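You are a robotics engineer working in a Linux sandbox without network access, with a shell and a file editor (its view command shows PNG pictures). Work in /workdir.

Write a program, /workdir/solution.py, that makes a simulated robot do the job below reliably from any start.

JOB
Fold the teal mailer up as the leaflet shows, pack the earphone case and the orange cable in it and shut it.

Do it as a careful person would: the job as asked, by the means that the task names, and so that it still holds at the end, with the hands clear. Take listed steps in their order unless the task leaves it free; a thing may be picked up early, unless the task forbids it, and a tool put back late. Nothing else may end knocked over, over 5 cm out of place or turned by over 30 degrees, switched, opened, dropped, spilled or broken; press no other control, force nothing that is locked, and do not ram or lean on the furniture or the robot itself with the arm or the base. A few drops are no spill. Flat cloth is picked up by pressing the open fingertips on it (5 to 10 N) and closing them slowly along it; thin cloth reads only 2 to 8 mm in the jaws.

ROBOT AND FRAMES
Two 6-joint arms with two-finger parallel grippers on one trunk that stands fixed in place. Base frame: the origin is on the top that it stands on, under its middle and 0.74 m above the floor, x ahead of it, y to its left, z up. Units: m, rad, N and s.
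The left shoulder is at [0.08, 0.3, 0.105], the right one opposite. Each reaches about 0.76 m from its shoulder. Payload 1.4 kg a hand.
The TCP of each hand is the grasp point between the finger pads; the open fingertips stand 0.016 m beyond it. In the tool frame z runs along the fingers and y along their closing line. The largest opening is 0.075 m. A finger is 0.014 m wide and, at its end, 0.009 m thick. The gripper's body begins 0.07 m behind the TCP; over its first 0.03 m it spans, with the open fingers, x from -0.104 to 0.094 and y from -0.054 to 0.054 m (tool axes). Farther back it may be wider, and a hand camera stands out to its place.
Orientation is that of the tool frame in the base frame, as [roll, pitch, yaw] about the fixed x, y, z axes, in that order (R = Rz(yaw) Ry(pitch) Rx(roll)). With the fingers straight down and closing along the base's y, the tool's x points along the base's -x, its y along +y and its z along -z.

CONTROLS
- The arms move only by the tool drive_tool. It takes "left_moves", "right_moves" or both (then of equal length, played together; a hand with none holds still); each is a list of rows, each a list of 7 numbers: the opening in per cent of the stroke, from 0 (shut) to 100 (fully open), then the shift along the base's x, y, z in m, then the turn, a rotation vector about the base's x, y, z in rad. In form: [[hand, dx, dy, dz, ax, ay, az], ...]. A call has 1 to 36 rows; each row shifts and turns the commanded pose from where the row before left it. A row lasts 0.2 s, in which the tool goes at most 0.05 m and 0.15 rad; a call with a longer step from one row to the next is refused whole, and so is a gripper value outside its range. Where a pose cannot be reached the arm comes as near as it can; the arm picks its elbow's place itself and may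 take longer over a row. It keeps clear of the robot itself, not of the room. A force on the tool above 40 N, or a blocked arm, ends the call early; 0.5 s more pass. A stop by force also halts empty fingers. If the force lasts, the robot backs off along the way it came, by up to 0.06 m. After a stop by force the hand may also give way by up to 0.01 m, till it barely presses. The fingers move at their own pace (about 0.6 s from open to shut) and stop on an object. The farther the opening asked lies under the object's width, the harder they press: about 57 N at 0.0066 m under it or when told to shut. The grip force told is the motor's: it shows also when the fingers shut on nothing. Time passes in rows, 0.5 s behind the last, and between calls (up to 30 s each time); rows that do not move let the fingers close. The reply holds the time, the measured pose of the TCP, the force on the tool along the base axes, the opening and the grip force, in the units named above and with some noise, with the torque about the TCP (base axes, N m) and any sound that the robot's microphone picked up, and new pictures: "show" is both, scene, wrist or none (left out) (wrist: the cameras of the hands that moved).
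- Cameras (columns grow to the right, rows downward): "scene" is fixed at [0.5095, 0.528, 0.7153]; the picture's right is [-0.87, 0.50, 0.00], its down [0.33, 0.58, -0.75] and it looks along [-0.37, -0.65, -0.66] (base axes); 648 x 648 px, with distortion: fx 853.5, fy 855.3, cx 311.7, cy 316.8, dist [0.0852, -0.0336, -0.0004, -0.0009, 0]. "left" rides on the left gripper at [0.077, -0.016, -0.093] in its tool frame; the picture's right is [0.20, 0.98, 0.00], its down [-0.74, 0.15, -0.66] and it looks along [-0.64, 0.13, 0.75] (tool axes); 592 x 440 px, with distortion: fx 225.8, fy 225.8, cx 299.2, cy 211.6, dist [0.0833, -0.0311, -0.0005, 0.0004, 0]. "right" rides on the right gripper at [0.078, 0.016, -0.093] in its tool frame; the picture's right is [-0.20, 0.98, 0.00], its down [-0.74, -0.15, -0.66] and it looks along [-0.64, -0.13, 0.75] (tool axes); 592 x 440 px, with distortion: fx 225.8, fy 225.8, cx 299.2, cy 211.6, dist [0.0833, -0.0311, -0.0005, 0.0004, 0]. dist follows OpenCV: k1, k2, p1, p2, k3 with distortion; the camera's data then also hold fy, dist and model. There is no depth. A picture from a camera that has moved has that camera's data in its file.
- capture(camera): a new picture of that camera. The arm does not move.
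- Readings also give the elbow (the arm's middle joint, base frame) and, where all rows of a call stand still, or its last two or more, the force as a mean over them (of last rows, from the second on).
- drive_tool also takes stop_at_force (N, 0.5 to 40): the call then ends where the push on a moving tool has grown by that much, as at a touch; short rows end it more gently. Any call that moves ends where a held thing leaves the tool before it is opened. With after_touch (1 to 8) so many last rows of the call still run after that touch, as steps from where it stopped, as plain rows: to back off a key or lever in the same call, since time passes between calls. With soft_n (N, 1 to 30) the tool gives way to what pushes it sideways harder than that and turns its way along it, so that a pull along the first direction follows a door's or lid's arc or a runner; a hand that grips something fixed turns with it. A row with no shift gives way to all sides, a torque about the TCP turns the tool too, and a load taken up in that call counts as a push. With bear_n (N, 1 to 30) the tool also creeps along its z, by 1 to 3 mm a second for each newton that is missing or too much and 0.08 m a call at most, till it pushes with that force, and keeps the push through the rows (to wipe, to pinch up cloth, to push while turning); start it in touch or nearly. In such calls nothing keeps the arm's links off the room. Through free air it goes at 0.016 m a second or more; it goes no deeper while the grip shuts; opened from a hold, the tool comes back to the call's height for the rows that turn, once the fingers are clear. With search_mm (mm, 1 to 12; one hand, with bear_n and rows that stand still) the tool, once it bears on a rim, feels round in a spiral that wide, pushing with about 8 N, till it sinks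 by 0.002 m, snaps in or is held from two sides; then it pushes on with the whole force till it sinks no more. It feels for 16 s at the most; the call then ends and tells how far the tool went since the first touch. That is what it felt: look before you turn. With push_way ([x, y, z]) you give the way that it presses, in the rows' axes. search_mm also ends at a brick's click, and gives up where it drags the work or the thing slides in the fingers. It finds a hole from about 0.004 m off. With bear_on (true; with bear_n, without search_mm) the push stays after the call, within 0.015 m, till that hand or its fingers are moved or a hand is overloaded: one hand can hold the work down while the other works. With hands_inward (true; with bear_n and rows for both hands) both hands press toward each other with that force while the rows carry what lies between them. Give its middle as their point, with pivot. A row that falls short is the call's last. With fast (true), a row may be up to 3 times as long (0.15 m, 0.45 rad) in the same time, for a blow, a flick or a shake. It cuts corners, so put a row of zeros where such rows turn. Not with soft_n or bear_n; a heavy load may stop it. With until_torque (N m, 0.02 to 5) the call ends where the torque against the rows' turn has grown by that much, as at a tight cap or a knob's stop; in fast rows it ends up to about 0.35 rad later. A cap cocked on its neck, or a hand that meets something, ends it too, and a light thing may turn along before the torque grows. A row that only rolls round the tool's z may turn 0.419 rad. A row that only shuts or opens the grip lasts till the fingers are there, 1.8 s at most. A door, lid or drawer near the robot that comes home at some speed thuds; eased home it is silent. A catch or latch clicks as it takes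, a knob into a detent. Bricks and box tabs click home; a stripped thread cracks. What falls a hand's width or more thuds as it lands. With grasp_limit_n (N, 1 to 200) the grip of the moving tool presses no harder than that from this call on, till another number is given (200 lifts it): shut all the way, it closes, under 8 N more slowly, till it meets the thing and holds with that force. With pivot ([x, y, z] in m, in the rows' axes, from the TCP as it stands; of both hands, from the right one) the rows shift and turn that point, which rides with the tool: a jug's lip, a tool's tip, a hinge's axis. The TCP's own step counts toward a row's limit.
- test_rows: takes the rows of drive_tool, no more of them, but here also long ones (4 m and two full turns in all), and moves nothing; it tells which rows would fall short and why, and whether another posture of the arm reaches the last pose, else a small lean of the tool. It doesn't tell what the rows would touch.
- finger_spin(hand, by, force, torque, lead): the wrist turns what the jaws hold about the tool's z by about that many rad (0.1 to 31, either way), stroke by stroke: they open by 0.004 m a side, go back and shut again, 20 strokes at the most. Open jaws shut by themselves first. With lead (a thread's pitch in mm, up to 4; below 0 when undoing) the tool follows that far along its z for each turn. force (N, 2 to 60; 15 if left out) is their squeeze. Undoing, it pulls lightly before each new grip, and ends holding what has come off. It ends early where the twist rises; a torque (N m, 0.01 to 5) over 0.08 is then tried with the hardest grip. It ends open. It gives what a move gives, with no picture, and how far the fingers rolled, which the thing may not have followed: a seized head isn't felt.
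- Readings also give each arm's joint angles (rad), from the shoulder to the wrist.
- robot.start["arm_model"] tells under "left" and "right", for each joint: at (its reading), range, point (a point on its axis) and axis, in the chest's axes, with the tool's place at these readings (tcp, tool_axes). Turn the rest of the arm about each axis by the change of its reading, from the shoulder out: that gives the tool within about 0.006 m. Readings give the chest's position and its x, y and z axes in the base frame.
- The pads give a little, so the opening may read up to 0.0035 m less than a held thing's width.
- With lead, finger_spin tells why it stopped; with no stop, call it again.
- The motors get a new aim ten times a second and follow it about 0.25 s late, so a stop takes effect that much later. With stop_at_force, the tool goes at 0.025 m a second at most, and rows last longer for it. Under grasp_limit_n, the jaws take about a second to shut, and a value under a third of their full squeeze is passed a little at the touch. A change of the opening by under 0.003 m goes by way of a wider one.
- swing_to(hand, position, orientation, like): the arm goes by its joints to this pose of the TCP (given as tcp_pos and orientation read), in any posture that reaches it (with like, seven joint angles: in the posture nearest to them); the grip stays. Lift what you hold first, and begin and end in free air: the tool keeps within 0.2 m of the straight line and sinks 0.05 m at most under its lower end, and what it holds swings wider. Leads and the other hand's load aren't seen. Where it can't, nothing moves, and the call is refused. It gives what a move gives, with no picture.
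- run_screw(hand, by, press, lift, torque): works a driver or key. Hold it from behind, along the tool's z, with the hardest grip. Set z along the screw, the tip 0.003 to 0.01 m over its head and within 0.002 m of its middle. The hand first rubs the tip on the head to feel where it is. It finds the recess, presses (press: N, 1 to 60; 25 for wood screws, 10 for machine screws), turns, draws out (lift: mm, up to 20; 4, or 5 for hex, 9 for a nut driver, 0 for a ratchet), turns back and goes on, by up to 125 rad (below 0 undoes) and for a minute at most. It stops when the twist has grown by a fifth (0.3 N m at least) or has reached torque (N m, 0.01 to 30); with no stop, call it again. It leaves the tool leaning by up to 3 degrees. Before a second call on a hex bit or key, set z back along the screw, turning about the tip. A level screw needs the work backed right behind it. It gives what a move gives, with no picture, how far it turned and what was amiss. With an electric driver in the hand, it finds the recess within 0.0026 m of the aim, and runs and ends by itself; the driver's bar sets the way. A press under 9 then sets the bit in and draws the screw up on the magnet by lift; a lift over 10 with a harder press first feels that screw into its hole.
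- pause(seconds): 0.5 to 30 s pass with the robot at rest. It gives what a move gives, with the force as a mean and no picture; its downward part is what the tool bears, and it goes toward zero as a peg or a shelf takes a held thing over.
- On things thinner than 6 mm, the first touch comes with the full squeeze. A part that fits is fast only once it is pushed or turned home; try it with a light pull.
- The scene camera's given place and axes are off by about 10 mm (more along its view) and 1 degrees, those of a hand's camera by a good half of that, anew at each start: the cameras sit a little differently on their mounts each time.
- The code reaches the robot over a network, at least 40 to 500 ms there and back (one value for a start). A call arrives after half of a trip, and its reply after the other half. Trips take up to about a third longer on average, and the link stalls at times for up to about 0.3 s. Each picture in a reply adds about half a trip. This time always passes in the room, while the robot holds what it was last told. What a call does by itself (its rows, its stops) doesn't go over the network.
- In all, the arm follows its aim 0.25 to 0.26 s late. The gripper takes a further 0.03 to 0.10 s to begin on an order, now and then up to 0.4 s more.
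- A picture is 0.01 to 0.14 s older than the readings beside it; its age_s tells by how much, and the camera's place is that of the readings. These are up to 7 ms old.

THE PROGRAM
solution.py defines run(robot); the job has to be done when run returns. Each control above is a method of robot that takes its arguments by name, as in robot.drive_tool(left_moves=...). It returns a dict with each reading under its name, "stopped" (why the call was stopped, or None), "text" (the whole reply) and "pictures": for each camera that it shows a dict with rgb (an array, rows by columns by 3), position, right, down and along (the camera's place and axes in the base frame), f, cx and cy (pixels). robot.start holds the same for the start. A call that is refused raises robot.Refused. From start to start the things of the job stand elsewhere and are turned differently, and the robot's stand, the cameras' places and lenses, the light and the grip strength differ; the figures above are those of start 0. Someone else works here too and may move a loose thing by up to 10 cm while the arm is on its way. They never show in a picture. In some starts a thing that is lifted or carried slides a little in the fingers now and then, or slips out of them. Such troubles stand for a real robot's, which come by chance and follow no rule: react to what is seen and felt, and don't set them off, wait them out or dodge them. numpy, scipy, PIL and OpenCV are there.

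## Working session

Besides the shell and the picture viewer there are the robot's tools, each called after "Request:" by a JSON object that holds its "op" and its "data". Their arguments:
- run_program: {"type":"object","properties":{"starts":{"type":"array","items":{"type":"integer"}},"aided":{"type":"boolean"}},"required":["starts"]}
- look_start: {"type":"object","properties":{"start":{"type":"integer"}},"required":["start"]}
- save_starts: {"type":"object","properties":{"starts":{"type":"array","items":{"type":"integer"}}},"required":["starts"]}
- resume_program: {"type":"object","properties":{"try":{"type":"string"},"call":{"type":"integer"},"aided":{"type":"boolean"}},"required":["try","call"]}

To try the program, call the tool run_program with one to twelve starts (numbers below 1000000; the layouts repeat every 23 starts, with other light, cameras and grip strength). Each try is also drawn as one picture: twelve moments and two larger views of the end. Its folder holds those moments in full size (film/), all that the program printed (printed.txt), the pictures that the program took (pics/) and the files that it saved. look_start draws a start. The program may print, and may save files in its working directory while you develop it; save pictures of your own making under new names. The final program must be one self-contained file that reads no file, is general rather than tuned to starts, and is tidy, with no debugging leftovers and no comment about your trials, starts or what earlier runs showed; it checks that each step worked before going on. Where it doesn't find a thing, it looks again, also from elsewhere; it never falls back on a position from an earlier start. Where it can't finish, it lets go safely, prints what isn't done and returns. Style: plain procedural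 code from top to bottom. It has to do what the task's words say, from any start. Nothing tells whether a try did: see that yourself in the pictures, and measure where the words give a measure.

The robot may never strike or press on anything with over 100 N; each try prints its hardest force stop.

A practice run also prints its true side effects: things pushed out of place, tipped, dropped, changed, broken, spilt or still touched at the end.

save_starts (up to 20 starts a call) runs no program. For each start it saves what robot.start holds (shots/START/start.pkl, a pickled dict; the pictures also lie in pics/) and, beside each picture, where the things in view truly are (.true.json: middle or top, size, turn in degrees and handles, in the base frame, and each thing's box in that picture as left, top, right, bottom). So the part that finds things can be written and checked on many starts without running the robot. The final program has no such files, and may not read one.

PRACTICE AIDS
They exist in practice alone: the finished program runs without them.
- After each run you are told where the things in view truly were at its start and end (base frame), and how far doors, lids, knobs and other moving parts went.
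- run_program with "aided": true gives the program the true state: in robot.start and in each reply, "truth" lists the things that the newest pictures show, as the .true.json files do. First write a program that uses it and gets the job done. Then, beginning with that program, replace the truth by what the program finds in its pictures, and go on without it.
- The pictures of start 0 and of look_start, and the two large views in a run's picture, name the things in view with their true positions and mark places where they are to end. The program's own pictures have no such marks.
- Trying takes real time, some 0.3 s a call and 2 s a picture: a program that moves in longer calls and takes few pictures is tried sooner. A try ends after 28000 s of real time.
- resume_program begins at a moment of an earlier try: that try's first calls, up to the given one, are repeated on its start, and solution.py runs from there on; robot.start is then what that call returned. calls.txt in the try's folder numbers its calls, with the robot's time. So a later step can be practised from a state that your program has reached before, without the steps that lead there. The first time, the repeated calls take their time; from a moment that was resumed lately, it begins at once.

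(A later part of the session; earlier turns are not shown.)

View /tmp/a.png

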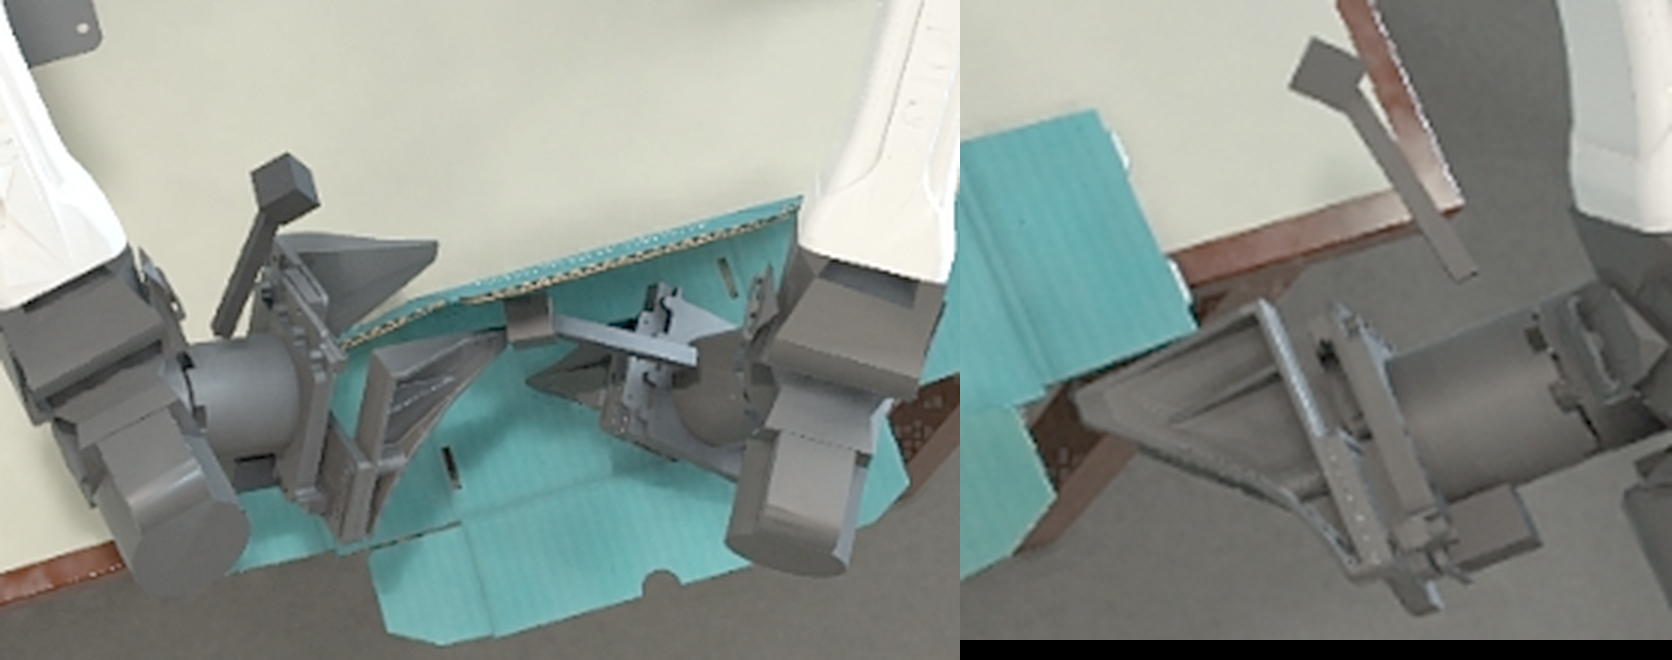

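```bash
cd /workdir; ls; ls dev; cat dev/lib.py
```

```text
__pycache__
dev
pics
runs
shots
solution.py
start0
col.pkl
col2.pkl
crop.py
dry.py
e1.py
e2.py
e3.py
e4.py
e5.py
e6.py
e7.py
e8.py
e9.py
fitcol.py
fitcol2.py
fitcol3.py
geo.py
geo0.py
lib.py
m.py
mk.sh
p1.py
p2.py
p3.py
p4.py
p5.py
pr.sh
rect.py
sheet.py
spheres.pkl
top.py
import numpy as np, cv2, pickle
from scipy.spatial.transform import Rotation as Rot
np.set_printoptions(precision=4, suppress=True, linewidth=170)
HANDS = ('left', 'right')
DOWN = np.diag([-1.0, 1.0, -1.0])
S = {}
LOG = []
SNAPS = {}

def rot(axis, deg):
    a = np.array({'x': [1, 0, 0], 'y': [0, 1, 0], 'z': [0, 0, 1]}[axis] if isinstance(axis, str) else axis, float)
    return Rot.from_rotvec(a / np.linalg.norm(a) * np.radians(deg)).as_matrix()

def pose(h, r=None):
    r = r or S['last']
    return np.array(r[h + '_tcp_pos']), Rot.from_euler('xyz', r[h + '_orientation']).as_matrix()

def begin(robot):
    S.update(robot=robot, last=robot.start, cmd={h: pose(h, robot.start) for h in HANDS},
             grip={h: min(100, robot.start[h + '_gripper_width'] / 0.075 * 100) for h in HANDS}, truth={}, n=0)
    for h in HANDS:
        if S['grip'][h] < 8: S['grip'][h] = 0
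    note(robot.start)
    load_arms(robot.start) if 'arm_model' in robot.start else load_arms(ARMS0)
    if 'RESUME' in globals():
        import base64
        S.update(pickle.loads(base64.b64decode(RESUME)))

def snap():
    import copy
    SNAPS[S['n']] = copy.deepcopy({k: v for k, v in S.items() if k not in ('robot', 'last')})

def wait(t):
    S['n'] += 1
    r = note(S['robot'].pause(seconds=t)); snap()
    return r

def note(r):
    if 'left_tcp_pos' in r: S['last'] = r
    t = r.get('truth')
    if t:
        for x in (t['things'] if isinstance(t, dict) else t):
            S['truth'][x['name'].replace('teal mailer ', '')] = dict(x, n=S['n'])
    LOG.append(r)
    return r

def rows_for(start, way, step, turn):
    """way: list of dict hand -> (p, R, grip[, rows])"""
    out = {h: [] for h in start}
    cur = dict(start)
    for w in way:
        n = w.get('n', 1)
        for h in start:
            if h in w:
                p, R = w[h][0], w[h][1]
                n = max(n, int(np.ceil(np.linalg.norm(p - cur[h][0]) / w.get('step', step) - 1e-6)), int(np.ceil(Rot.from_matrix(R @ cur[h][1].T).magnitude() / turn - 1e-6)))
        for h in start:
            p, R, g = w.get(h, cur[h])
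            if g is None: g = cur[h][2]
            d = (np.array(p) - cur[h][0]) / n
            a = Rot.from_matrix(R @ cur[h][1].T).as_rotvec() / n
            out[h] += [[float(g)] + [float(x) for x in d] + [float(x) for x in a]] * n
            cur[h] = (np.array(p, float), R, g)
    return out, cur

def drive(way, step=0.04, turn=0.14, show=None, **kw):
    hs = [h for h in HANDS if any(h in w for w in way)]
    rows, cur = rows_for({h: (*S['cmd'][h], S['grip'][h]) for h in hs}, way, step, turn)
    n = len(rows[hs[0]])
    for i in range(0, n, 36):
        a = {h + '_moves': rows[h][i:i + 36] for h in hs}
        if show and i + 36 >= n: a['show'] = show
        S['n'] += 1
        r = note(S['robot'].drive_tool(**a, **kw))
        if 'out of reach' in r['text']: print('REACH', [l for l in r['text'].split('\n') if 'out of reach' in l])
        if r['stopped'] or 'out of reach' in r['text']:
            print('STOPPED', r['stopped'])
            for h in hs:
                S['cmd'][h] = pose(h); S['grip'][h] = rows[h][i][0]
            snap()
            return r
    for h in hs:
        S['cmd'][h] = cur[h][:2]; S['grip'][h] = cur[h][2]
    snap()
    return r

def go(h, p, R=None, g=None, **kw):
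    return drive([{h: (np.array(p, float), S['cmd'][h][1] if R is None else R, g)}], **kw)

def rep(tag, hs=HANDS):
    r = S['last']
    for h in hs:
        p, R = pose(h)
        print(f"[{S['n']}] {tag} t={r['t']:.1f} {h[0]} p={p*1000} err={np.round((p-S['cmd'][h][0])*1000,1)} rerr={np.round(np.degrees(Rot.from_matrix(R@S['cmd'][h][1].T).as_rotvec()),1)} F={r[h+'_wrist_force']} w={r[h+'_gripper_width']} q={np.round(r[h+'_joint angles'],2)}")

def angles(tag=''):
    T = S['truth']
    m = T.get('teal mailer', {})
    sh = lambda n: ''.join(w[0] for w in n.split())
    print('   ', tag, m.get('centre'), m.get('yaw'), m.get('tilt'), ' '.join(f"{sh(n)}={x['now']:.0f}" for n, x in sorted(T.items()) if 'now' in x and x['n'] == S['n'] and abs(x['now']) >= 0.5))

def cap(c):
    S['n'] += 1
    r = note(S['robot'].capture(camera=c)); snap()
    return r

def save():
    pickle.dump(LOG, open('log.pkl', 'wb')); pickle.dump(SNAPS, open('snaps.pkl', 'wb'))

JOINTS = (0, 1, 3, 4, 5, 6)

def axis_turn(a, t):
    K = np.array([[0, -a[2], a[1]], [a[2], 0, -a[0]], [-a[1], a[0], 0]])
    return np.eye(3) + np.sin(t) * K + (1 - np.cos(t)) * K @ K

def load_arms(start):
    S['arm'] = {}
    for h in HANDS:
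        m = start['arm_model'][h]
        o = np.array(start['chest position'])
        ax = np.array(m['axis'])[list(JOINTS)]
        S['arm'][h] = dict(at=np.array(m['at'])[list(JOINTS)], lim=np.array(m['range'])[list(JOINTS)], pt=np.array(m['point'])[list(JOINTS)] + o,
                           ax=ax / np.linalg.norm(ax, axis=1)[:, None], tcp=np.array(m['tcp']) + o, R=Rot.from_matrix(np.array(m['tool_axes']).T).as_matrix())

def fk(h, q):
    A = S['arm'][h]
    R, t = np.eye(3), np.zeros(3)
    pts, axs = [], []
    for i in range(6):
        pts.append(R @ A['pt'][i] + t); axs.append(R @ A['ax'][i])
        Ri = axis_turn(A['ax'][i], q[i] - A['at'][i])
        t = t + R @ (A['pt'][i] - Ri @ A['pt'][i]); R = R @ Ri
    return R @ A['tcp'] + t, R @ A['R'], np.array(pts), np.array(axs)

def joints(h, r=None):
    return np.array((r or S['last'])[h + '_joint angles'])[list(JOINTS)]

def ik(h, p, R, q=None):
    A = S['arm'][h]
    if q is None:
        d = np.array(p)[:2] - A['pt'][0, :2] - 0.044 * R[:2, 0] - 0.17 * R[:2, 2]
        az = np.arctan2(d[1], d[0]); s = A['ax'][0, 2]
        q = np.array([az * s, 0.3, 1.5, 1.0, 1.57, 0.0])
    q = np.array(q, float)
    for _ in range(60):
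        pp, RR, pts, axs = fk(h, q)
        e = np.r_[p - pp, 0.2 * Rot.from_matrix(R @ RR.T).as_rotvec()]
        if np.linalg.norm(e) < 1e-4: break
        J = np.vstack([np.cross(axs, pp - pts).T, 0.2 * axs.T])
        dq = np.linalg.solve(J.T @ J + 1e-5 * np.eye(6), J.T @ e)
        q += dq * min(1, 0.4 / np.abs(dq).max())
    margin = np.minimum(q - A['lim'][:, 0], A['lim'][:, 1] - q).min()
    return q, (margin if np.linalg.norm(e) < 1e-3 else -9)

def project(cam, P):
    d = np.asarray(P) - cam['position']
    z = d @ cam['along']
    x, y = d @ cam['right'] / z, d @ cam['down'] / z
    k1, k2, p1, p2, k3 = cam['dist']
    r = x * x + y * y
    g = 1 + k1 * r + k2 * r * r + k3 * r ** 3
    return np.stack([cam['f'] * (x * g + 2 * p1 * x * y + p2 * (r + 2 * x * x)) + cam['cx'], cam['fy'] * (y * g + p1 * (r + 2 * y * y) + 2 * p2 * x * y) + cam['cy']], -1)

ARMS0 = {'arm_model': {'left': {'at': [0.00698, 0.44541, 0.0, 1.33186, 1.37881, 1.56155, 0.00628], 'range': [[-2.58309, 3.01942], [-1.53589, 2.05949], [0.0, 0.0], [0.03491, 3.05433], [-1.53589, 1.53589], [0.03491, 3.10669], [-2.05949, 2.05949]], 'point': [[0.06, 0.3, -0.0409], [0.08, 0.2998, 0.0], [0.08, 0.2998, 0.0], [0.1937, 0.2991, 0.2383], [0.4458, 0.2973, 0.2468], [0.4842, 0.2971, 0.1722], [0.4442, 0.297, 0.1375]], 'axis': [[0.0, 0.0, -1.0], [0.0069, 1.0, 0.0], [0.0, 0.0, 0.0], [0.0069, 1.0, 0.0], [0.0069, 1.0, 0.0], [0.9999, -0.0069, -0.0145], [0.0145, 0.0091, 0.9999]], 'slides': [False, False, False, False, False, False, False], 'tcp': [0.3983, 0.2959, 0.0072], 'tool_axes': [[-0.9999, 0.0007, 0.0145], [0.0005, 1.0, -0.0091], [-0.0145, -0.0091, -0.9999]]}, 'right': {'at': [0.00611, 0.46251, 0.0, 1.28282, 1.42262, 1.56608, 0.00803], 'range': [[-2.58309, 3.01942], [-1.53589, 2.05949], [0.0, 0.0], [0.03491, 3.05433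], [-1.53589, 1.53589], [0.03491, 3.10669], [-2.05949, 2.05949]], 'point': [[0.06, -0.3, -0.0409], [0.08, -0.2999, 0.0], [0.08, -0.2999, 0.0], [0.1978, -0.2991, 0.2363], [0.4495, -0.2976, 0.2529], [0.487, -0.2974, 0.1779], [0.4466, -0.2975, 0.1436]], 'axis': [[0.0, 0.0, 1.0], [-0.0062, 1.0, 0.0], [0.0, 0.0, 0.0], [-0.0062, 1.0, 0.0], [-0.0062, 1.0, 0.0], [-0.9996, -0.0062, 0.0262], [-0.0263, 0.0045, -0.9996]], 'slides': [False, False, False, False, False, False, False], 'tcp': [0.3992, -0.2968, 0.0138], 'tool_axes': [[-0.9997, 0.0018, 0.0263], [0.0019, 1.0, 0.0045], [-0.0263, 0.0045, -0.9996]]}}, 'chest position': [-0.0, 0.0002, 0.1051]}

def ori(yaw=0, out=0, side=0):
    """fingers down, turned by yaw; out leans the tips away from the camera side, side leans them to the left"""
    return rot('z', yaw) @ rot('y', -out) @ rot('x', side) @ DOWN

def quiet():
    import sys
    sys.stdout.flush()
    print(' ' * 3000)

def frame():
    m = S['truth']['teal mailer']
    S['c'] = np.array(m['centre'][:2] + [0.0]); S['a'] = m['yaw'] - 90

def W(u, v, z):
    return S['c'] + rot('z', S['a']) @ np.array([u, v, z]) / 1000

def T(u, v, z, yaw, out=0, side=0, g=0, y=0):
    """fingertip at (u, v, z) mm in the mailer's frame"""
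    R = ori(yaw + S['a'], out, side)
    return (W(u, v, z) - R @ np.array([0, y / 1000, 0.018]), R, g)

def tip(h):
    p, R = pose(h)
    return rot('z', -S['a']) @ (p + R[:, 2] * 0.018 - S['c']) * 1000

def rp(tag, hs=HANDS):
    r = S['last']
    print(f"[{S['n']}] {tag}", *[f"{h[0]} tip={np.round(tip(h))} e={np.round(rot('z',-S['a'])@(pose(h)[0]-S['cmd'][h][0])*1000)} w={r[h+'_gripper_width']*1000:.1f}" for h in hs], end='')
    angles()
    for l in r['text'].split('\n'):
        if not l.startswith(('left', 'right', 'chest', 't:', 'pictures', 'truth', 'stops so')): print('      >', l[:150])

def rays(cam, uv):
    K = np.array([[cam['f'], 0, cam['cx']], [0, cam['fy'], cam['cy']], [0, 0, 1]])
    n = cv2.undistortPoints(np.array(uv, float).reshape(-1, 1, 2), K, np.array(cam['dist'], float)).reshape(-1, 2)
    return n[:, :1] * cam['right'] + n[:, 1:] * cam['down'] + cam['along']

KP = np.array([80.0, 80.0, 80.0, 10.0, 10.0, 10.0])

def loaded(h, pose_, F):
    """the command under which the tool stands at pose_ and pushes with F (mailer frame) at its tip"""
    p, R, g = pose_
    q, m = ik(h, p, R)
    _, _, pts, axs = fk(h, q)
    tau = np.cross(axs, p + 0.018 * R[:, 2] - pts) @ (rot('z', S['a']) @ np.array(F, float))
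    p2, R2, _, _ = fk(h, q + tau / KP)
    return p2, R2, g

def aim(zdir, xhint):
    """tool axes from the fingers' direction and a hint for the camera side, both in the mailer's frame"""
    z = np.array(zdir, float); z /= np.linalg.norm(z)
    x = np.array(xhint, float); x -= z * (x @ z); x /= np.linalg.norm(x)
    return rot('z', S['a']) @ np.c_[x, np.cross(z, x), z]

def A(u, v, z, R, g=0, y=0):
    return (W(u, v, z) - R @ np.array([0, y / 1000, 0.018]), R, g)

def qerr(h):
    q = joints(h); qc, _ = ik(h, *S['cmd'][h], q)
    p, R, pts, axs = fk(h, q)
    Jv = np.cross(axs, p + 0.018 * R[:, 2] - pts)
    w = np.array([.3, .3, .3, 1, 3, 3])
    F = np.linalg.lstsq(Jv * w[:, None], KP * (qc - q) * w, rcond=None)[0]
    return np.round(KP * (qc - q), 2), np.round(rot('z', -S['a']) @ F, 1)

SPH = np.array([[1.0, -0.047, -0.041, 0.075, 0.04], [1.0, -0.012, 0.003, 0.165, 0.035], [1.0, -0.001, 0.002, 0.211, 0.038], [1.0, -0.003, -0.006, 0.252, 0.044], [2.0, -0.016, -0.031, -0.002, 0.033], [2.0, -0.054, 0.001, -0.063, 0.039], [2.0, -0.081, 0.003, -0.065, 0.04], [2.0, -0.069, -0.0, 0.001, 0.037], [3.0, -0.046, -0.003, -0.142, 0.028], [3.0, -0.019, 0.017, -0.099, 0.017], [3.0, -0.04, -0.055, -0.095, 0.008], [3.0, -0.098, -0.029, -0.087, 0.012], [3.0, 0.007, 0.04, -0.1, 0.014], [3.0, -0.076, 0.006, -0.026, 0.011], [3.0, -0.038, 0.012, -0.008, 0.008], [3.0, 0.028, -0.01, -0.121, 0.008], [3.0, 0.091, -0.029, -0.109, 0.008]])

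def link_frames(h, q):
    p, R, pts, axs = fk(h, q); s = 1 if h == 'left' else -1
    def F(o, z, y):
        z = z / np.linalg.norm(z); y = y - z * (y @ z); y /= np.linalg.norm(y); return np.c_[np.cross(y, z), y * s, z, o]
    return np.array([F(pts[1], pts[2] - pts[1], axs[1]), F(pts[2], pts[3] - pts[2], axs[1]), F(pts[3], axs[4] * np.sign(axs[4] @ np.cross(axs[1], pts[4] - pts[3])), axs[1]), np.c_[R[:, 0], R[:, 1] * s, R[:, 2], p]])

def spheres(h, q):
    F = link_frames(h, q)[SPH[:, 0].astype(int)]
    return np.einsum('kij,kj->ki', F[..., :3], SPH[:, 1:4]) + F[..., 3]

def self_gap(q, g=None):
    a, b = spheres('left', q['left']), spheres('right', q['right'])
    d = np.linalg.norm(a[:, None] - b, axis=-1) - SPH[:, 4][:, None] - SPH[:, 4]
    i = np.unravel_index(d.argmin(), d.shape)
    return d.min() - 0.004, 'L%d-R%d' % i

def gap(l, r):
    (ql, ml), (qr, mr) = ik('left', *l[:2]), ik('right', *r[:2])
    g = self_gap({'left': ql, 'right': qr})
    return round(g[0] * 1000), g[1], round(ml, 2), round(mr, 2)

def blank_panels():
    """name -> (parent, hinge point, hinge axis, outline), flat, in mm; l is the +v side"""
    box = lambda u0, u1, v0, v1: [(u0, v0), (u1, v0), (u1, v1), (u0, v1)]
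    P = {'base': (None, (0, 0), (0, 1), box(-56.5, 56.5, -93.3, 93.3)),
         'F': ('base', (56.5, 0), (0, -1), [(56.5, -90), (118.7, -90), (118.7, -11), (111, -8), (108, 0), (111, 8), (118.7, 11), (118.7, 90), (56.5, 90)]),
         'B': ('base', (-56.5, 0), (0, 1), box(-119.2, -56.5, -90, 90)),
         'L': ('B', (-119.2, 0), (0, 1), box(-229.1, -119.2, -82, 82)),
         'T': ('L', (-229.1, 0), (0, 1), [(-229.1, -77), (-229.1, 77), (-268, 76), (-280, 71), (-285, 58), (-285, -58), (-280, -71), (-268, -76)])}
    for n, s in (('l', 1), ('r', -1)):
        m = lambda pts, k=1: [(k * u, s * v) for u, v in pts]
        ear = [(58.5, 90), (116, 90), (114.5, 118), (101, 142), (62.5, 142), (58.5, 138)]
        P['EF' + n] = ('F', (0, s * 90), (s, 0), m(ear))
        P['EB' + n] = ('B', (0, s * 90), (s, 0), m(ear, -1))
        P['O' + n] = ('base', (0, s * 93.3), (s, 0), m(box(-57, 57, 93.3, 156.3)))
        P['C' + n] = ('O' + n, (0, s * 156.3), (s, 0), m(box(-53.5, 53.5, 156.3, 163.2)))
        P['I' + n] = ('C' + n, (0, s * 163.2), (s, 0), m([(-53, 163.2), (53, 163.2), (50, 224), (-50, 224)]))
        P['W' + n] = ('L', (0, s * 82), (s, 0), m([(-121, 82), (-124, 95), (-131, 108), (-146, 123), (-168, 135), (-203, 135), (-222, 82)]))
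    return P

PANELS = blank_panels()

def fold(ang):
    """name -> (R, t) that carry flat points (mm) to their folded place"""
    out = {}
    for n, (par, o, ax, _) in PANELS.items():
        R0, t0 = out[par] if par else (np.eye(3), np.zeros(3))
        o = np.array([*o, 1.5]); R = axis_turn(np.array([*ax, 0.0]), np.radians(ang.get(n, 0)))
        out[n] = (R0 @ R, t0 + R0 @ (o - R @ o))
    return out

NAMES = {'front wall': 'F', 'back wall': 'B', 'lid': 'L', 'tuck flap': 'T'}
for _a, _n in (('right', 'l'), ('left', 'r')):
    NAMES.update({f'{_a} front ear': 'EF' + _n, f'{_a} back ear': 'EB' + _n, f'{_a} outer wall': 'O' + _n, f'{_a} wall top': 'C' + _n, f'{_a} inner wall': 'I' + _n, f'{_a} lid wing': 'W' + _n})

def angles(tag=''):
    T = S['truth']
    m = T.get('teal mailer', {})
    print('  ', np.round(np.array(m.get('centre')) * 1000).astype(int).tolist(), m.get('yaw'), m.get('tilt'), ' '.join(f"{NAMES.get(n, n)}={x['now']:.0f}" for n, x in sorted(T.items(), key=lambda k: NAMES.get(k[0], k[0])) if 'now' in x and x['n'] == S['n'] and abs(x['now']) >= 1.5))

def frame():
    if 'DRY' in globals() and S['n']: return
    m = S['truth']['teal mailer']
    S['c'] = np.array(m['centre'][:2] + [0.0]); S['a'] = m['yaw'] - 90

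def rp(tag, hs=HANDS):
    r = S['last']
    I = lambda x: ','.join(str(int(round(k))) for k in x)
    print(f"[{S['n']}] {tag}", *[f"{h[0]}({I(tip(h))}) e({I(rot('z',-S['a'])@(pose(h)[0]-S['cmd'][h][0])*1000)}) w{r[h+'_gripper_width']*1000:.0f}" for h in hs], end='')
    angles()
    for l in r['text'].split('\n'):
        if l and not l.startswith(('left', 'right', 'chest', 't:', 'pictures', 'truth', 'stops so')): print('      >', l[:150])

def hold(h, P, force=18, up=25):
    """P(z) is the pose with the fingertips at height z"""
    drive([{h: P(up)}, {h: P(2), 'step': 0.008}, {h: loaded(h, P(2), [0, 0, -force]), 'step': 0.008}])

def unhold(h, P, up=40):
    drive([{h: P(4), 'step': 0.015}, {h: P(up)}])

def arc(hinge, sign, r, deg, off=0):
    """a point r along a panel that stands at deg, off behind its outer face; sign is the way it lies when flat"""
    c, s = np.cos(np.radians(deg)), np.sin(np.radians(deg))
    return hinge + sign * (r * c + off * s), 1.5 + r * s - off * c

def lean(az, tilt, yaw):
    """hand at yaw, then leaned by tilt so that its back goes toward azimuth az (mailer frame)"""
    return rot('z', S['a']) @ rot([-np.sin(np.radians(az)), np.cos(np.radians(az)), 0], tilt) @ rot('z', yaw) @ DOWN

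def push_arc(hinge, sign, v, r, deg, off, R, k=0.55, g=0, y=0, fmax=None):
    """the command that holds a wall at deg with the fingertip"""
    u, z = arc(hinge, sign, r, deg, off)
    f = k * np.radians(0.46 * deg + 5) / (r / 1000) * min(1, deg / 20)
    if fmax is not None: f = fmax
    c, s = np.cos(np.radians(deg)), np.sin(np.radians(deg))
    return A(u, v, z, R, g, y), [-sign * s * f, 0, c * f]

def M(s, u, v, z, az, tilt, yaw, g=0, y=0):
    """a pose given for the left side, mirrored where s is -1"""
    return A(u, s * v, z, lean(s * az, tilt, s * yaw), g, s * y)

def wall_force(sign, deg, r, k=0.5, bias=0.0):
    f = k * np.radians(0.46 * deg + 5) / (r / 1000) * min(1, deg / 20)
    c, s = np.cos(np.radians(deg)), np.sin(np.radians(deg))
    return f * (np.array([-sign * s, 0, c]) - bias * np.array([sign * c, 0, s]))
```

```bash
cd /workdir; cat dev/p5.py; echo ------; cat dev/m.py; echo ------; cat dev/geo.py; echo -----; cat dev/dry.py; echo ----; cat dev/mk.sh; cat dev/sheet.py
```

```text
def place():
    drive([{'right':(np.array([0.35,-0.35,0.12]),ori(-10),0),'left':(np.array([0.35,0.3,0.12]),ori(0),0)}])
    both=lambda u,v,z:{'left':T(u,v,z,0),'right':T(u,-v,z,0)}
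    way=[both(82,168,25),dict(both(82,168,-3),step=0.008),dict(both(82,132,-3),step=0.01)]
    drive(way); rp('squeeze')
    c0,a0=S['c'],S['a']; way=[]
    for f in (.33,.66,1):
        S['c']=c0+(np.array([0.343,0.032,0])-c0)*f; S['a']=a0*(1-f)
        way.append(both(82,132,-3))
    drive(way,step=0.01); rp('pull')
    drive([both(82,170,-3),both(82,170,40)],step=0.02); rp('off'); frame()

def U(u,v,z,az,tilt,roll):
    return M(-1,u,v,z,az,tilt,az-90+roll,100,37)

def back_wall():
    P=lambda z:T(104,60,z,-30,15)
    drive([{'left':P(25),'right':U(-90,165,70,90,30,0)},{'right':U(-160,155,35,90,62,10)},{'right':U(-168,155,12,90,66,10)}]); rp('ready')
    drive([{'left':P(-19)}],step=0.006); rp('press',['left'])
    drive([{'right':U(-170,105,12,90,66,10)}],step=0.015); rp('under',['right'])
    H=lambda z:M(1,8,60,z,88,54,0)
    drive([{'left':P(25),'step':0.008},{'left':H(45)}]); rp('release'); hold('left',H,25); rp('hold')

def Q(b,r,v,az,tilt,roll,off,k=0.5,bias=0):
    u,z=arc(-56.5,-1,r,b,off); return {'right':loaded('right',U(u,v,z,az,tilt,roll),wall_force(-1,b,r,k,bias))}

def back_wall2():
    drive([Q(20,112,98,90,66,20,6),Q(40,110,95,90,66,38,3),Q(62,108,92,90,66,55,0)],step=0.015); rp('wing')
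    drive([Q(85,105,90,90,66,68,-3)],step=0.015); rp('wing')
    drive([Q(105,102,88,90,66,75,-6)],step=0.015); rp('wing')
    drive([Q(85,105,90,90,66,68,0,0),Q(62,108,92,92,66,55,8,0),Q(45,108,92,95,66,45,12,0),Q(45,108,165,95,66,45,12,0)],step=0.02); rp('out')
    drive([Q(46,54,165,108,68,44,14,0)],step=0.02); rp('ear')
    drive([Q(46,54,68,108,68,44,14,0)],step=0.012); rp('in'); print('       F',qerr('right')[1])
    for b,r,roll,az,tilt,v,off,bias in ((60,54,52,102,66,68,5,.1),(80,55,62,95,62,68,3,.3),(100,55,70,92,60,68,2,.5),(115,55,75,92,58,68,2,.5),(130,55,75,92,56,68,2,.5)):
        drive([Q(b,r,v,az,tilt,roll,off,0.5,bias)],step=0.012); rp('lift %d'%b); print('       F',qerr('right')[1])

def back_off():
    H=lambda z:M(1,8,60,z,88,54,0)
    way=[]
    for b,r,roll,az,tilt,v,off in ((115,55,75,92,58,68,3),(90,55,68,92,60,68,5),(65,52,60,95,64,68,8),(55,52,60,95,64,68,10),(55,52,60,95,64,165,10)):
        u,z=arc(-56.5,-1,r,b,off); way.append({'right':U(u,v,z,az,tilt,roll)})
    drive(way+[{'right':U(-20,200,90,92,35,20)}],step=0.02); rp('back',['right'])
    drive([{'left':H(4),'step':0.015},{'left':H(40)}]); rp('off')

def front_wall():
    frame()
    H=lambda z:M(1,-14,-15,z,100,30,-85)
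    def P(f,az,tilt,r,off,k=0.45):
        u,z=arc(56.5,1,r,f,off); return loaded('right',M(-1,u,35,z,az,tilt,0),wall_force(1,f,r,k))
    drive([{'right':M(-1,100,130,70,100,30,0),'left':H(50)},{'right':M(-1,138,50,20,88,62,0),'left':H(25)}]); hold('left',H,22); rp('hold')
    drive([{'right':M(-1,136,35,-28,88,62,0)},{'right':M(-1,110,35,-28,74,64,0)}],step=0.02); rp('under',['right'])
    drive([{'right':P(*a)} for a in ((0,74,64,54,22),(30,75,64,52,13),(60,75,62,50,9),(90,72,58,50,9))],step=0.012); rp('fold 90')
    drive([{'right':P(*a)} for a in ((115,72,54,48,9),(135,75,50,48,8),(155,77,48,48,7))],step=0.012); rp('fold',['right'])
    drive([{'right':P(f,80,47,r,off,0)} for f,r,off in ((135,48,10),(110,48,12),(80,48,14),(72,90,14))],step=0.015); rp('back')
    drive([{'left':H(4),'step':0.015},{'left':H(70),'right':M(-1,40,200,100,110,20,0)},{'left':M(1,10,120,100,100,20,-70)}]); rp('off')
------

def run(robot):
    begin(robot)
    back_wall2(); back_off(); front_wall(); cap('scene')
    save(); quiet()
------
"""offline clearance tools"""
import sys; sys.path.insert(0,'/workdir/dev')
from lib import *
import lib
load_arms(ARMS0); S['c']=np.array([0.356,0,0]); S['a']=0; S['n']=0
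def hand_pts(h,g):
    w=g*0.375; P=[];L=[]
    for s in (1,-1):
        for d in (0,6,12,20,30,40,55,70,86):
            t=min(9+0.29*d,16.5)
            for x in np.linspace(-7-0.78*d,7,2+d//15):
                for y in (0,t): P.append((x,s*(w+y),17-d)); L.append('tip' if d<15 else 'fing')
    for z in (-70,-100):
        for a in np.radians(np.arange(0,360,15)):
            for r in (1,.6): P.append((-47+57*r*np.cos(a),57*r*np.sin(a),z)); L.append('body')
    for y in (-54,54):
        for x in (-74,-40,5): P.append((x,y,-72)); L.append('body')
    sy=-16 if h=='left' else 16
    for x in (62,98):
        for y in (-22,22):
            for z in (-88,-122): P.append((x,sy+y,z+(x-62)*0.2)); L.append('cam')
    P.append((35,0,-115));L.append('cam')
    return np.array(P,float),np.array(L)
def poly_dist(Q,poly):
    poly=np.array(poly,float); a=poly; b=np.roll(poly,-1,0); e=b-a
    d=Q[:,None,:2]-a; t=np.clip((d*e).sum(-1)/(e*e).sum(-1),0,1); dd=np.linalg.norm(d-t[...,None]*e,axis=-1).min(1)
    y=Q[:,1:2]; cr=((a[:,1]>y)!=(b[:,1]>y))&(Q[:,0:1]<a[:,0]+(y-a[:,1])*e[:,0]/np.where(e[:,1]==0,1e-9,e[:,1]))
    dd[cr.sum(1)%2==1]=0
    return np.hypot(dd,Q[:,2]-1.5)-1.5
def clear(h,ps,ang,edge=0.385,skip=(),q0=None,parts=False):
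    p,R,g=ps; q,m=ik(h,p,R,q0)
    P,L=hand_pts(h,g); Wd=P@R.T+p*1000; rad=np.zeros(len(P))
    if m>-9:
        sp=spheres(h,q)[:9]*1000; Wd=np.r_[Wd,sp]; rad=np.r_[rad,SPH[:9,4]*1000]; L=np.r_[L,['arm']*9]
    M=(Wd-S['c']*1000)@rot('z',S['a']); out=[]
    k=L!='tip'
    for n,(Rr,t) in fold(ang).items():
        if n in skip: continue
        d=poly_dist((M-t)@Rr,PANELS[n][3])-rad; d[~k]=999; i=d.argmin(); out.append((round(d[i]),n,str(L[i])))
        if parts and L[i]=='fing': d[L=='fing']=999; i=d.argmin(); out.append((round(d[i]),n,str(L[i])))
    dt=np.hypot(np.maximum(Wd[:,0]-edge*1000,0),np.maximum(Wd[:,2],0))+np.minimum(Wd[:,2],0)*(Wd[:,0]<edge*1000)-rad; dt[~k]=999; i=dt.argmin(); out.append((round(dt[i]),'table',str(L[i])))
    out.sort()
    return round(float(m),2),out
def show(h,ps,ang,n=4,**k):
    m,o=clear(h,ps,ang,**k); return f'm={m} '+' '.join(f'{a}/{b}:{d}' for d,a,b in o[:n])

def body_gap(h,q,g):
    p,R,_,_=fk(h,q); P,L=hand_pts(h,g); Wd=P@R.T+p*1000; sp=spheres(h,q)[:9]*1000; rad=SPH[:9,4]*1000
    mast=min((np.hypot(*sp[:,:2].T)-rad).min(),np.hypot(*Wd[:,:2].T).min())-36
    b=np.array([60,300 if h=='left' else -300])
    own=np.hypot(np.hypot(*(Wd[:,:2]-b).T),np.maximum(Wd[:,2]-130,0)).min()-57
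    return {'mast':round(mast),'own':round(own)}
-----
"""kinematic dry run of solution.py: python3 dev/dry.py START"""
import sys,json,os,pickle,numpy as np,importlib.util,io,contextlib
from scipy.spatial.transform import Rotation as Rot
sys.path.insert(0,'/workdir/dev')
spec=importlib.util.spec_from_file_location('sol','/workdir/solution.py'); sol=importlib.util.module_from_spec(spec); spec.loader.exec_module(sol)
s=sys.argv[1]
import geo
class Fake:
    Refused=ValueError
    def __init__(o):
        o.start=pickle.load(open(f'/workdir/shots/{s}/start.pkl','rb'))
        o.start['truth']=json.load(open(f'/workdir/shots/{s}/pics/000_scene.true.json'))['things']
        o.r={k:v for k,v in o.start.items() if k!='truth'}; o.p=None; o.n=0
    def init(o):
        if o.p is None:
            o.p={h:[np.array(x) for x in sol.S['cmd'][h]] for h in sol.HANDS}; o.q={h:sol.ik(h,*o.p[h])[0] for h in sol.HANDS}; o.g=dict(sol.S['grip'])
    def out(o):
        o.init()
        for h in sol.HANDS:
            o.r[h+'_tcp_pos']=list(o.p[h][0]); o.r[h+'_orientation']=list(Rot.from_matrix(o.p[h][1]).as_euler('xyz')); q=o.q[h]; o.r[h+'_joint angles']=[q[0],q[1],0,*q[2:]]; o.r[h+'_gripper_width']=o.g[h]*0.00075
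        return dict(o.r,text='')
    def drive_tool(o,left_moves=None,right_moves=None,**kw):
        o.init(); M={'left':left_moves,'right':right_moves}; worst={}; col=(9,''); near={}
        for i in range(len(left_moves or right_moves)):
            for h in M:
                if M[h]:
                    r=M[h][i]; o.g[h]=r[0]; o.p[h]=[o.p[h][0]+r[1:4],Rot.from_rotvec(r[4:]).as_matrix()@o.p[h][1]]
                    q,m=sol.ik(h,*o.p[h],o.q[h])
                    if m>-9: o.q[h]=q
                    for nm,d in geo.body_gap(h,o.q[h],o.g[h]).items():
                        if d<8 and d<near.get((h[0],nm,''),(99,))[0]: near[h[0],nm,'']=(d,i)
                    if sol.S.get('ang') is not None:
                        geo.S.update(c=sol.S['c'],a=sol.S['a'])
                        for d,a,l in geo.clear(h,(*o.p[h],o.g[h]),sol.S['ang'],q0=o.q[h],parts=True)[1]:
                            if d<(4 if l!='fing' else -0.5) and d<near.get((h[0],a,l),(99,))[0]: near[h[0],a,l]=(d,i)
                    if m<worst.get(h,(0.04,))[0]: worst[h]=(m,i,np.round(q,2))
            if hasattr(sol,'self_gap'):
                c=sol.self_gap(o.q,o.g)
                if c[0]<col[0]: col=(*c,i)
        for h,w in worst.items(): print('DRY call',sol.S['n'],h,'margin %.2f row %d'%w[:2],w[2],file=sys.stderr)
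        if near: print('DRY call',sol.S['n'],'near',' '.join('%s:%s/%s=%d@%d'%(*k,*v) for k,v in near.items()),file=sys.stderr)
        if col[0]<0.004: print('DRY call',sol.S['n'],'gap %.3f %s row %d'%col,file=sys.stderr)
        return o.out()
    def pause(o,**k): return o.out()
    def capture(o,camera): return {'stopped':None,'text':'','pictures':o.start['pictures']}
    def test_rows(o,**k): return {'text':'every row is in reach'}
os.chdir('/tmp'); sol.DRY=True
with contextlib.redirect_stdout(io.StringIO()): sol.run(Fake())
print('dry ok')
----
#!/bin/bash
# R=run:call dev/mk.sh files
cd /workdir; cat dev/lib.py "$@" > solution.py
if [ -n "$R" ]; then python3 - "$R" >> solution.py <<'P'
import sys,glob,pickle,base64
r,c=sys.argv[1].split(':')
d=glob.glob(f'/workdir/runs/{r}*')[0]
print('\nRESUME = %r'%base64.b64encode(pickle.dumps(pickle.load(open(d+'/snaps.pkl','rb'))[int(c)])).decode())
P
fi
python3 -m py_compile solution.py
#!/usr/bin/env python3
"""sheet.py [run] pattern... -> /tmp/a.png ; env S=scale C=cols CROP=l,t,r,b"""
import sys,glob,os
from PIL import Image,ImageDraw
runs=sorted(glob.glob('/workdir/runs/*'),key=lambda p:int(os.path.basename(p).split('_')[0]))
a=sys.argv[1:]
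run=runs[-1]
if a and a[0].startswith('@'): run=[r for r in runs if os.path.basename(r).startswith(a[0][1:])][-1]; a=a[1:]
fs=[]
for p in a: fs+=sorted(glob.glob(f'{run}/pics/{p}.png')) or sorted(glob.glob(f'{run}/{p}.png'))
s=float(os.environ.get('S',1)); c=int(os.environ.get('C',3))
ims=[Image.open(f).convert('RGB') for f in fs]
if 'CROP' in os.environ: ims=[i.crop(tuple(map(int,os.environ['CROP'].split(',')))) if ('scene' in f or 'film' in f or 'ALL' in os.environ) else i for i,f in zip(ims,fs)]
ims=[i.resize((int(i.width*s),int(i.height*s)),Image.LANCZOS) for i in ims]
if 'FLIP' in os.environ: ims=[i.rotate(180) if ('left' in f or 'right' in f) else i for i,f in zip(ims,fs)]
w=max(i.width for i in ims);h=max(i.height for i in ims); c=min(c,len(ims))
W=Image.new('RGB',(w*c,h*((len(ims)+c-1)//c)))
for k,(i,f) in enumerate(zip(ims,fs)):
    ImageDraw.Draw(i).text((3,3),os.path.basename(f)[:-4],fill=(255,255,0)); W.paste(i,(k%c*w,k//c*h))
W.save('/tmp/a.png'); print(run,len(fs),W.size)
```

```bash
cd /workdir; ls runs runs/030* runs/030*/pics runs/030*/film; cat runs/030*/calls.txt | cut -c1-150; python3 - <<'P'
import json
d=json.load(open('/workdir/shots/16/pics/000_scene.true.json'))
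for t in d['things']: print(json.dumps(t)[:420])
P
```

```text
runs:
002_start1
004_start16
005_start16
006_start16
007_start10
008_start10
009_start10
010_start10
011_start10
012_start10
013_start10
014_start10
015_start19
016_start19
017_start10
018_start10
019_start10
020_start16
021_start16
022_start16
023_start16
024_start10
025_start16
026_start16
027_start16
028_start16
029_start16
030_start16

runs/030_start16:
calls.txt
film
film.png
log.pkl
pics
printed.txt
snaps.pkl
solution.py

runs/030_start16/film:
00_0s.png
01_6s.png
02_11s.png
03_26s.png
04_32s.png
05_39s.png
06_45s.png
07_52s.png
08_59s.png
09_71s.png
10_75s.png
11_75s.png

runs/030_start16/pics:
042_scene.json
042_scene.png
1 2.0 s drive_tool
2 5.6 s drive_tool
3 11.0 s drive_tool
4 12.5 s drive_tool
5 15.4 s drive_tool
6 17.6 s drive_tool
7 19.0 s drive_tool
8 22.4 s drive_tool
9 26.4 s drive_tool
10 29.1 s drive_tool
11 30.5 s drive_tool
12 31.9 s drive_tool
13 34.9 s drive_tool
14 36.1 s drive_tool
15 38.6 s drive_tool
16 40.0 s drive_tool
17 41.3 s drive_tool
18 42.5 s drive_tool
19 43.6 s drive_tool
20 44.6 s drive_tool
21 49.4 s drive_tool
22 51.6 s drive_tool
23 54.6 s drive_tool
24 59.2 s drive_tool
25 61.8 s drive_tool
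26 65.0 s drive_tool
27 67.6 s drive_tool
28 70.8 s drive_tool
29 74.6 s drive_tool
30 74.7 s capture
{"name": "teal mailer", "centre": [0.182, -0.076, 0.002], "size": [0.186, 0.113, 0.003], "yaw": 77.0, "tilt": 0, "foot_top_z": [0.0, 0.003], "box": [254, 297, 370, 368]}
{"name": "earphone case", "centre": [0.148, 0.215, 0.01], "size": [0.062, 0.046, 0.02], "yaw": 98.0, "tilt": 0, "foot_top_z": [0.0, 0.02], "box": [448, 249, 490, 284]}
{"name": "teal mailer inside", "top": [0.179, -0.075, 0.003], "size": [0.142, 0.086], "yaw": 77.0}
{"name": "orange cable", "centre": [0.228, -0.438, 0.009], "size": [0.102, 0.029, 0.019], "yaw": 178.0, "tilt": 0, "foot_top_z": [0.0, 0.019], "box": [88, 389, 112, 448]}
{"name": "yellow cloth", "centre": [0.181, -0.615, 0.006], "corners": [[0.04, -0.533, 0.003], [0.048, -0.66, 0.005], [0.31, -0.7, 0.016], [0.289, -0.511, 0.003]], "top_z": 0.019, "box": [-28, 328, 62, 505]}
{"name": "teal mailer right inner wall", "centre": [0.226, 0.113, 0.002], "handles": [[0.231, 0.136, 0.002]], "moves": "turns", "axis": [0.97, -0.22, 0.0], "pivot": [0.219, 0.083, 0.002], "now": 0.0, "shut_open": [90.0, 0.0], "box": [405, 296, 450, 357]}
{"name": "blue towel", "centre": [-0.093, -0.617, 0.01], "corners": [[-0.207, -0.741, 0.016], [0.0, -0.747, 0.011], [-0.042, -0.456, 0.02], [-0.142, -0.451, 0.015]], "top_z": 0.029, "box": [-28, 207, 59, 280]}
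{"name": "teal mailer right wall top", "centre": [0.218, 0.08, 0.002], "moves": "turns", "axis": [0.97, -0.22, 0.0], "pivot": [0.217, 0.077, 0.002], "now": 0.0, "shut_open": [90.0, 0.0], "box": [401, 296, 412, 357]}
{"name": "teal mailer left inner wall", "centre": [0.139, -0.265, 0.002], "handles": [[0.134, -0.288, 0.002]], "moves": "turns", "axis": [-0.97, 0.22, 0.0], "pivot": [0.146, -0.235, 0.002], "now": 0.0, "shut_open": [90.0, 0.0], "box": [174, 308, 214, 370]}
{"name": "teal mailer right front ear", "centre": [0.292, 0.017, 0.002], "handles": [[0.293, 0.037, 0.002]], "moves": "turns", "axis": [0.97, -0.22, 0.0], "pivot": [0.289, -0.008, 0.002], "now": -0.0, "shut_open": [90.0, 0.0], "box": [368, 361, 403, 397]}
{"name": "teal mailer right outer wall", "centre": [0.21, 0.046, 0.002], "moves": "turns", "axis": [0.97, -0.22, 0.0], "pivot": [0.203, 0.015, 0.002], "now": -0.0, "shut_open": [90.0, 0.0], "box": [364, 294, 409, 362]}
{"name": "teal mailer left wall top", "centre": [0.147, -0.232, 0.002], "moves": "turns", "axis": [-0.97, 0.22, 0.0], "pivot": [0.148, -0.228, 0.002], "now": 0.0, "shut_open": [90.0, 0.0], "box": [212, 308, 217, 369]}
{"name": "teal mailer left front ear", "centre": [0.241, -0.207, 0.002], "handles": [[0.233, -0.225, 0.002]], "moves": "turns", "axis": [-0.97, 0.22, 0.0], "pivot": [0.249, -0.183, 0.002], "now": -0.0, "shut_open": [90.0, 0.0], "box": [226, 370, 260, 404]}
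{"name": "teal mailer left outer wall", "centre": [0.155, -0.198, 0.002], "moves": "turns", "axis": [-0.97, 0.22, 0.0], "pivot": [0.162, -0.167, 0.002], "now": -0.0, "shut_open": [90.0, 0.0], "box": [216, 304, 256, 372]}
{"name": "teal mailer right back ear", "centre": [0.123, 0.056, 0.002], "handles": [[0.132, 0.074, 0.002]], "moves": "turns", "axis": [0.97, -0.22, 0.0], "pivot": [0.116, 0.032, 0.002], "now": 0.0, "shut_open": [90.0, 0.0], "box": [359, 264, 392, 296]}
{"name": "teal mailer left back ear", "centre": [0.072, -0.169, 0.002], "handles": [[0.072, -0.188, 0.002]], "moves": "turns", "axis": [-0.97, 0.22, 0.0], "pivot": [0.076, -0.144, 0.002], "now": 0.0, "shut_open": [90.0, 0.0], "box": [224, 271, 255, 304]}
```

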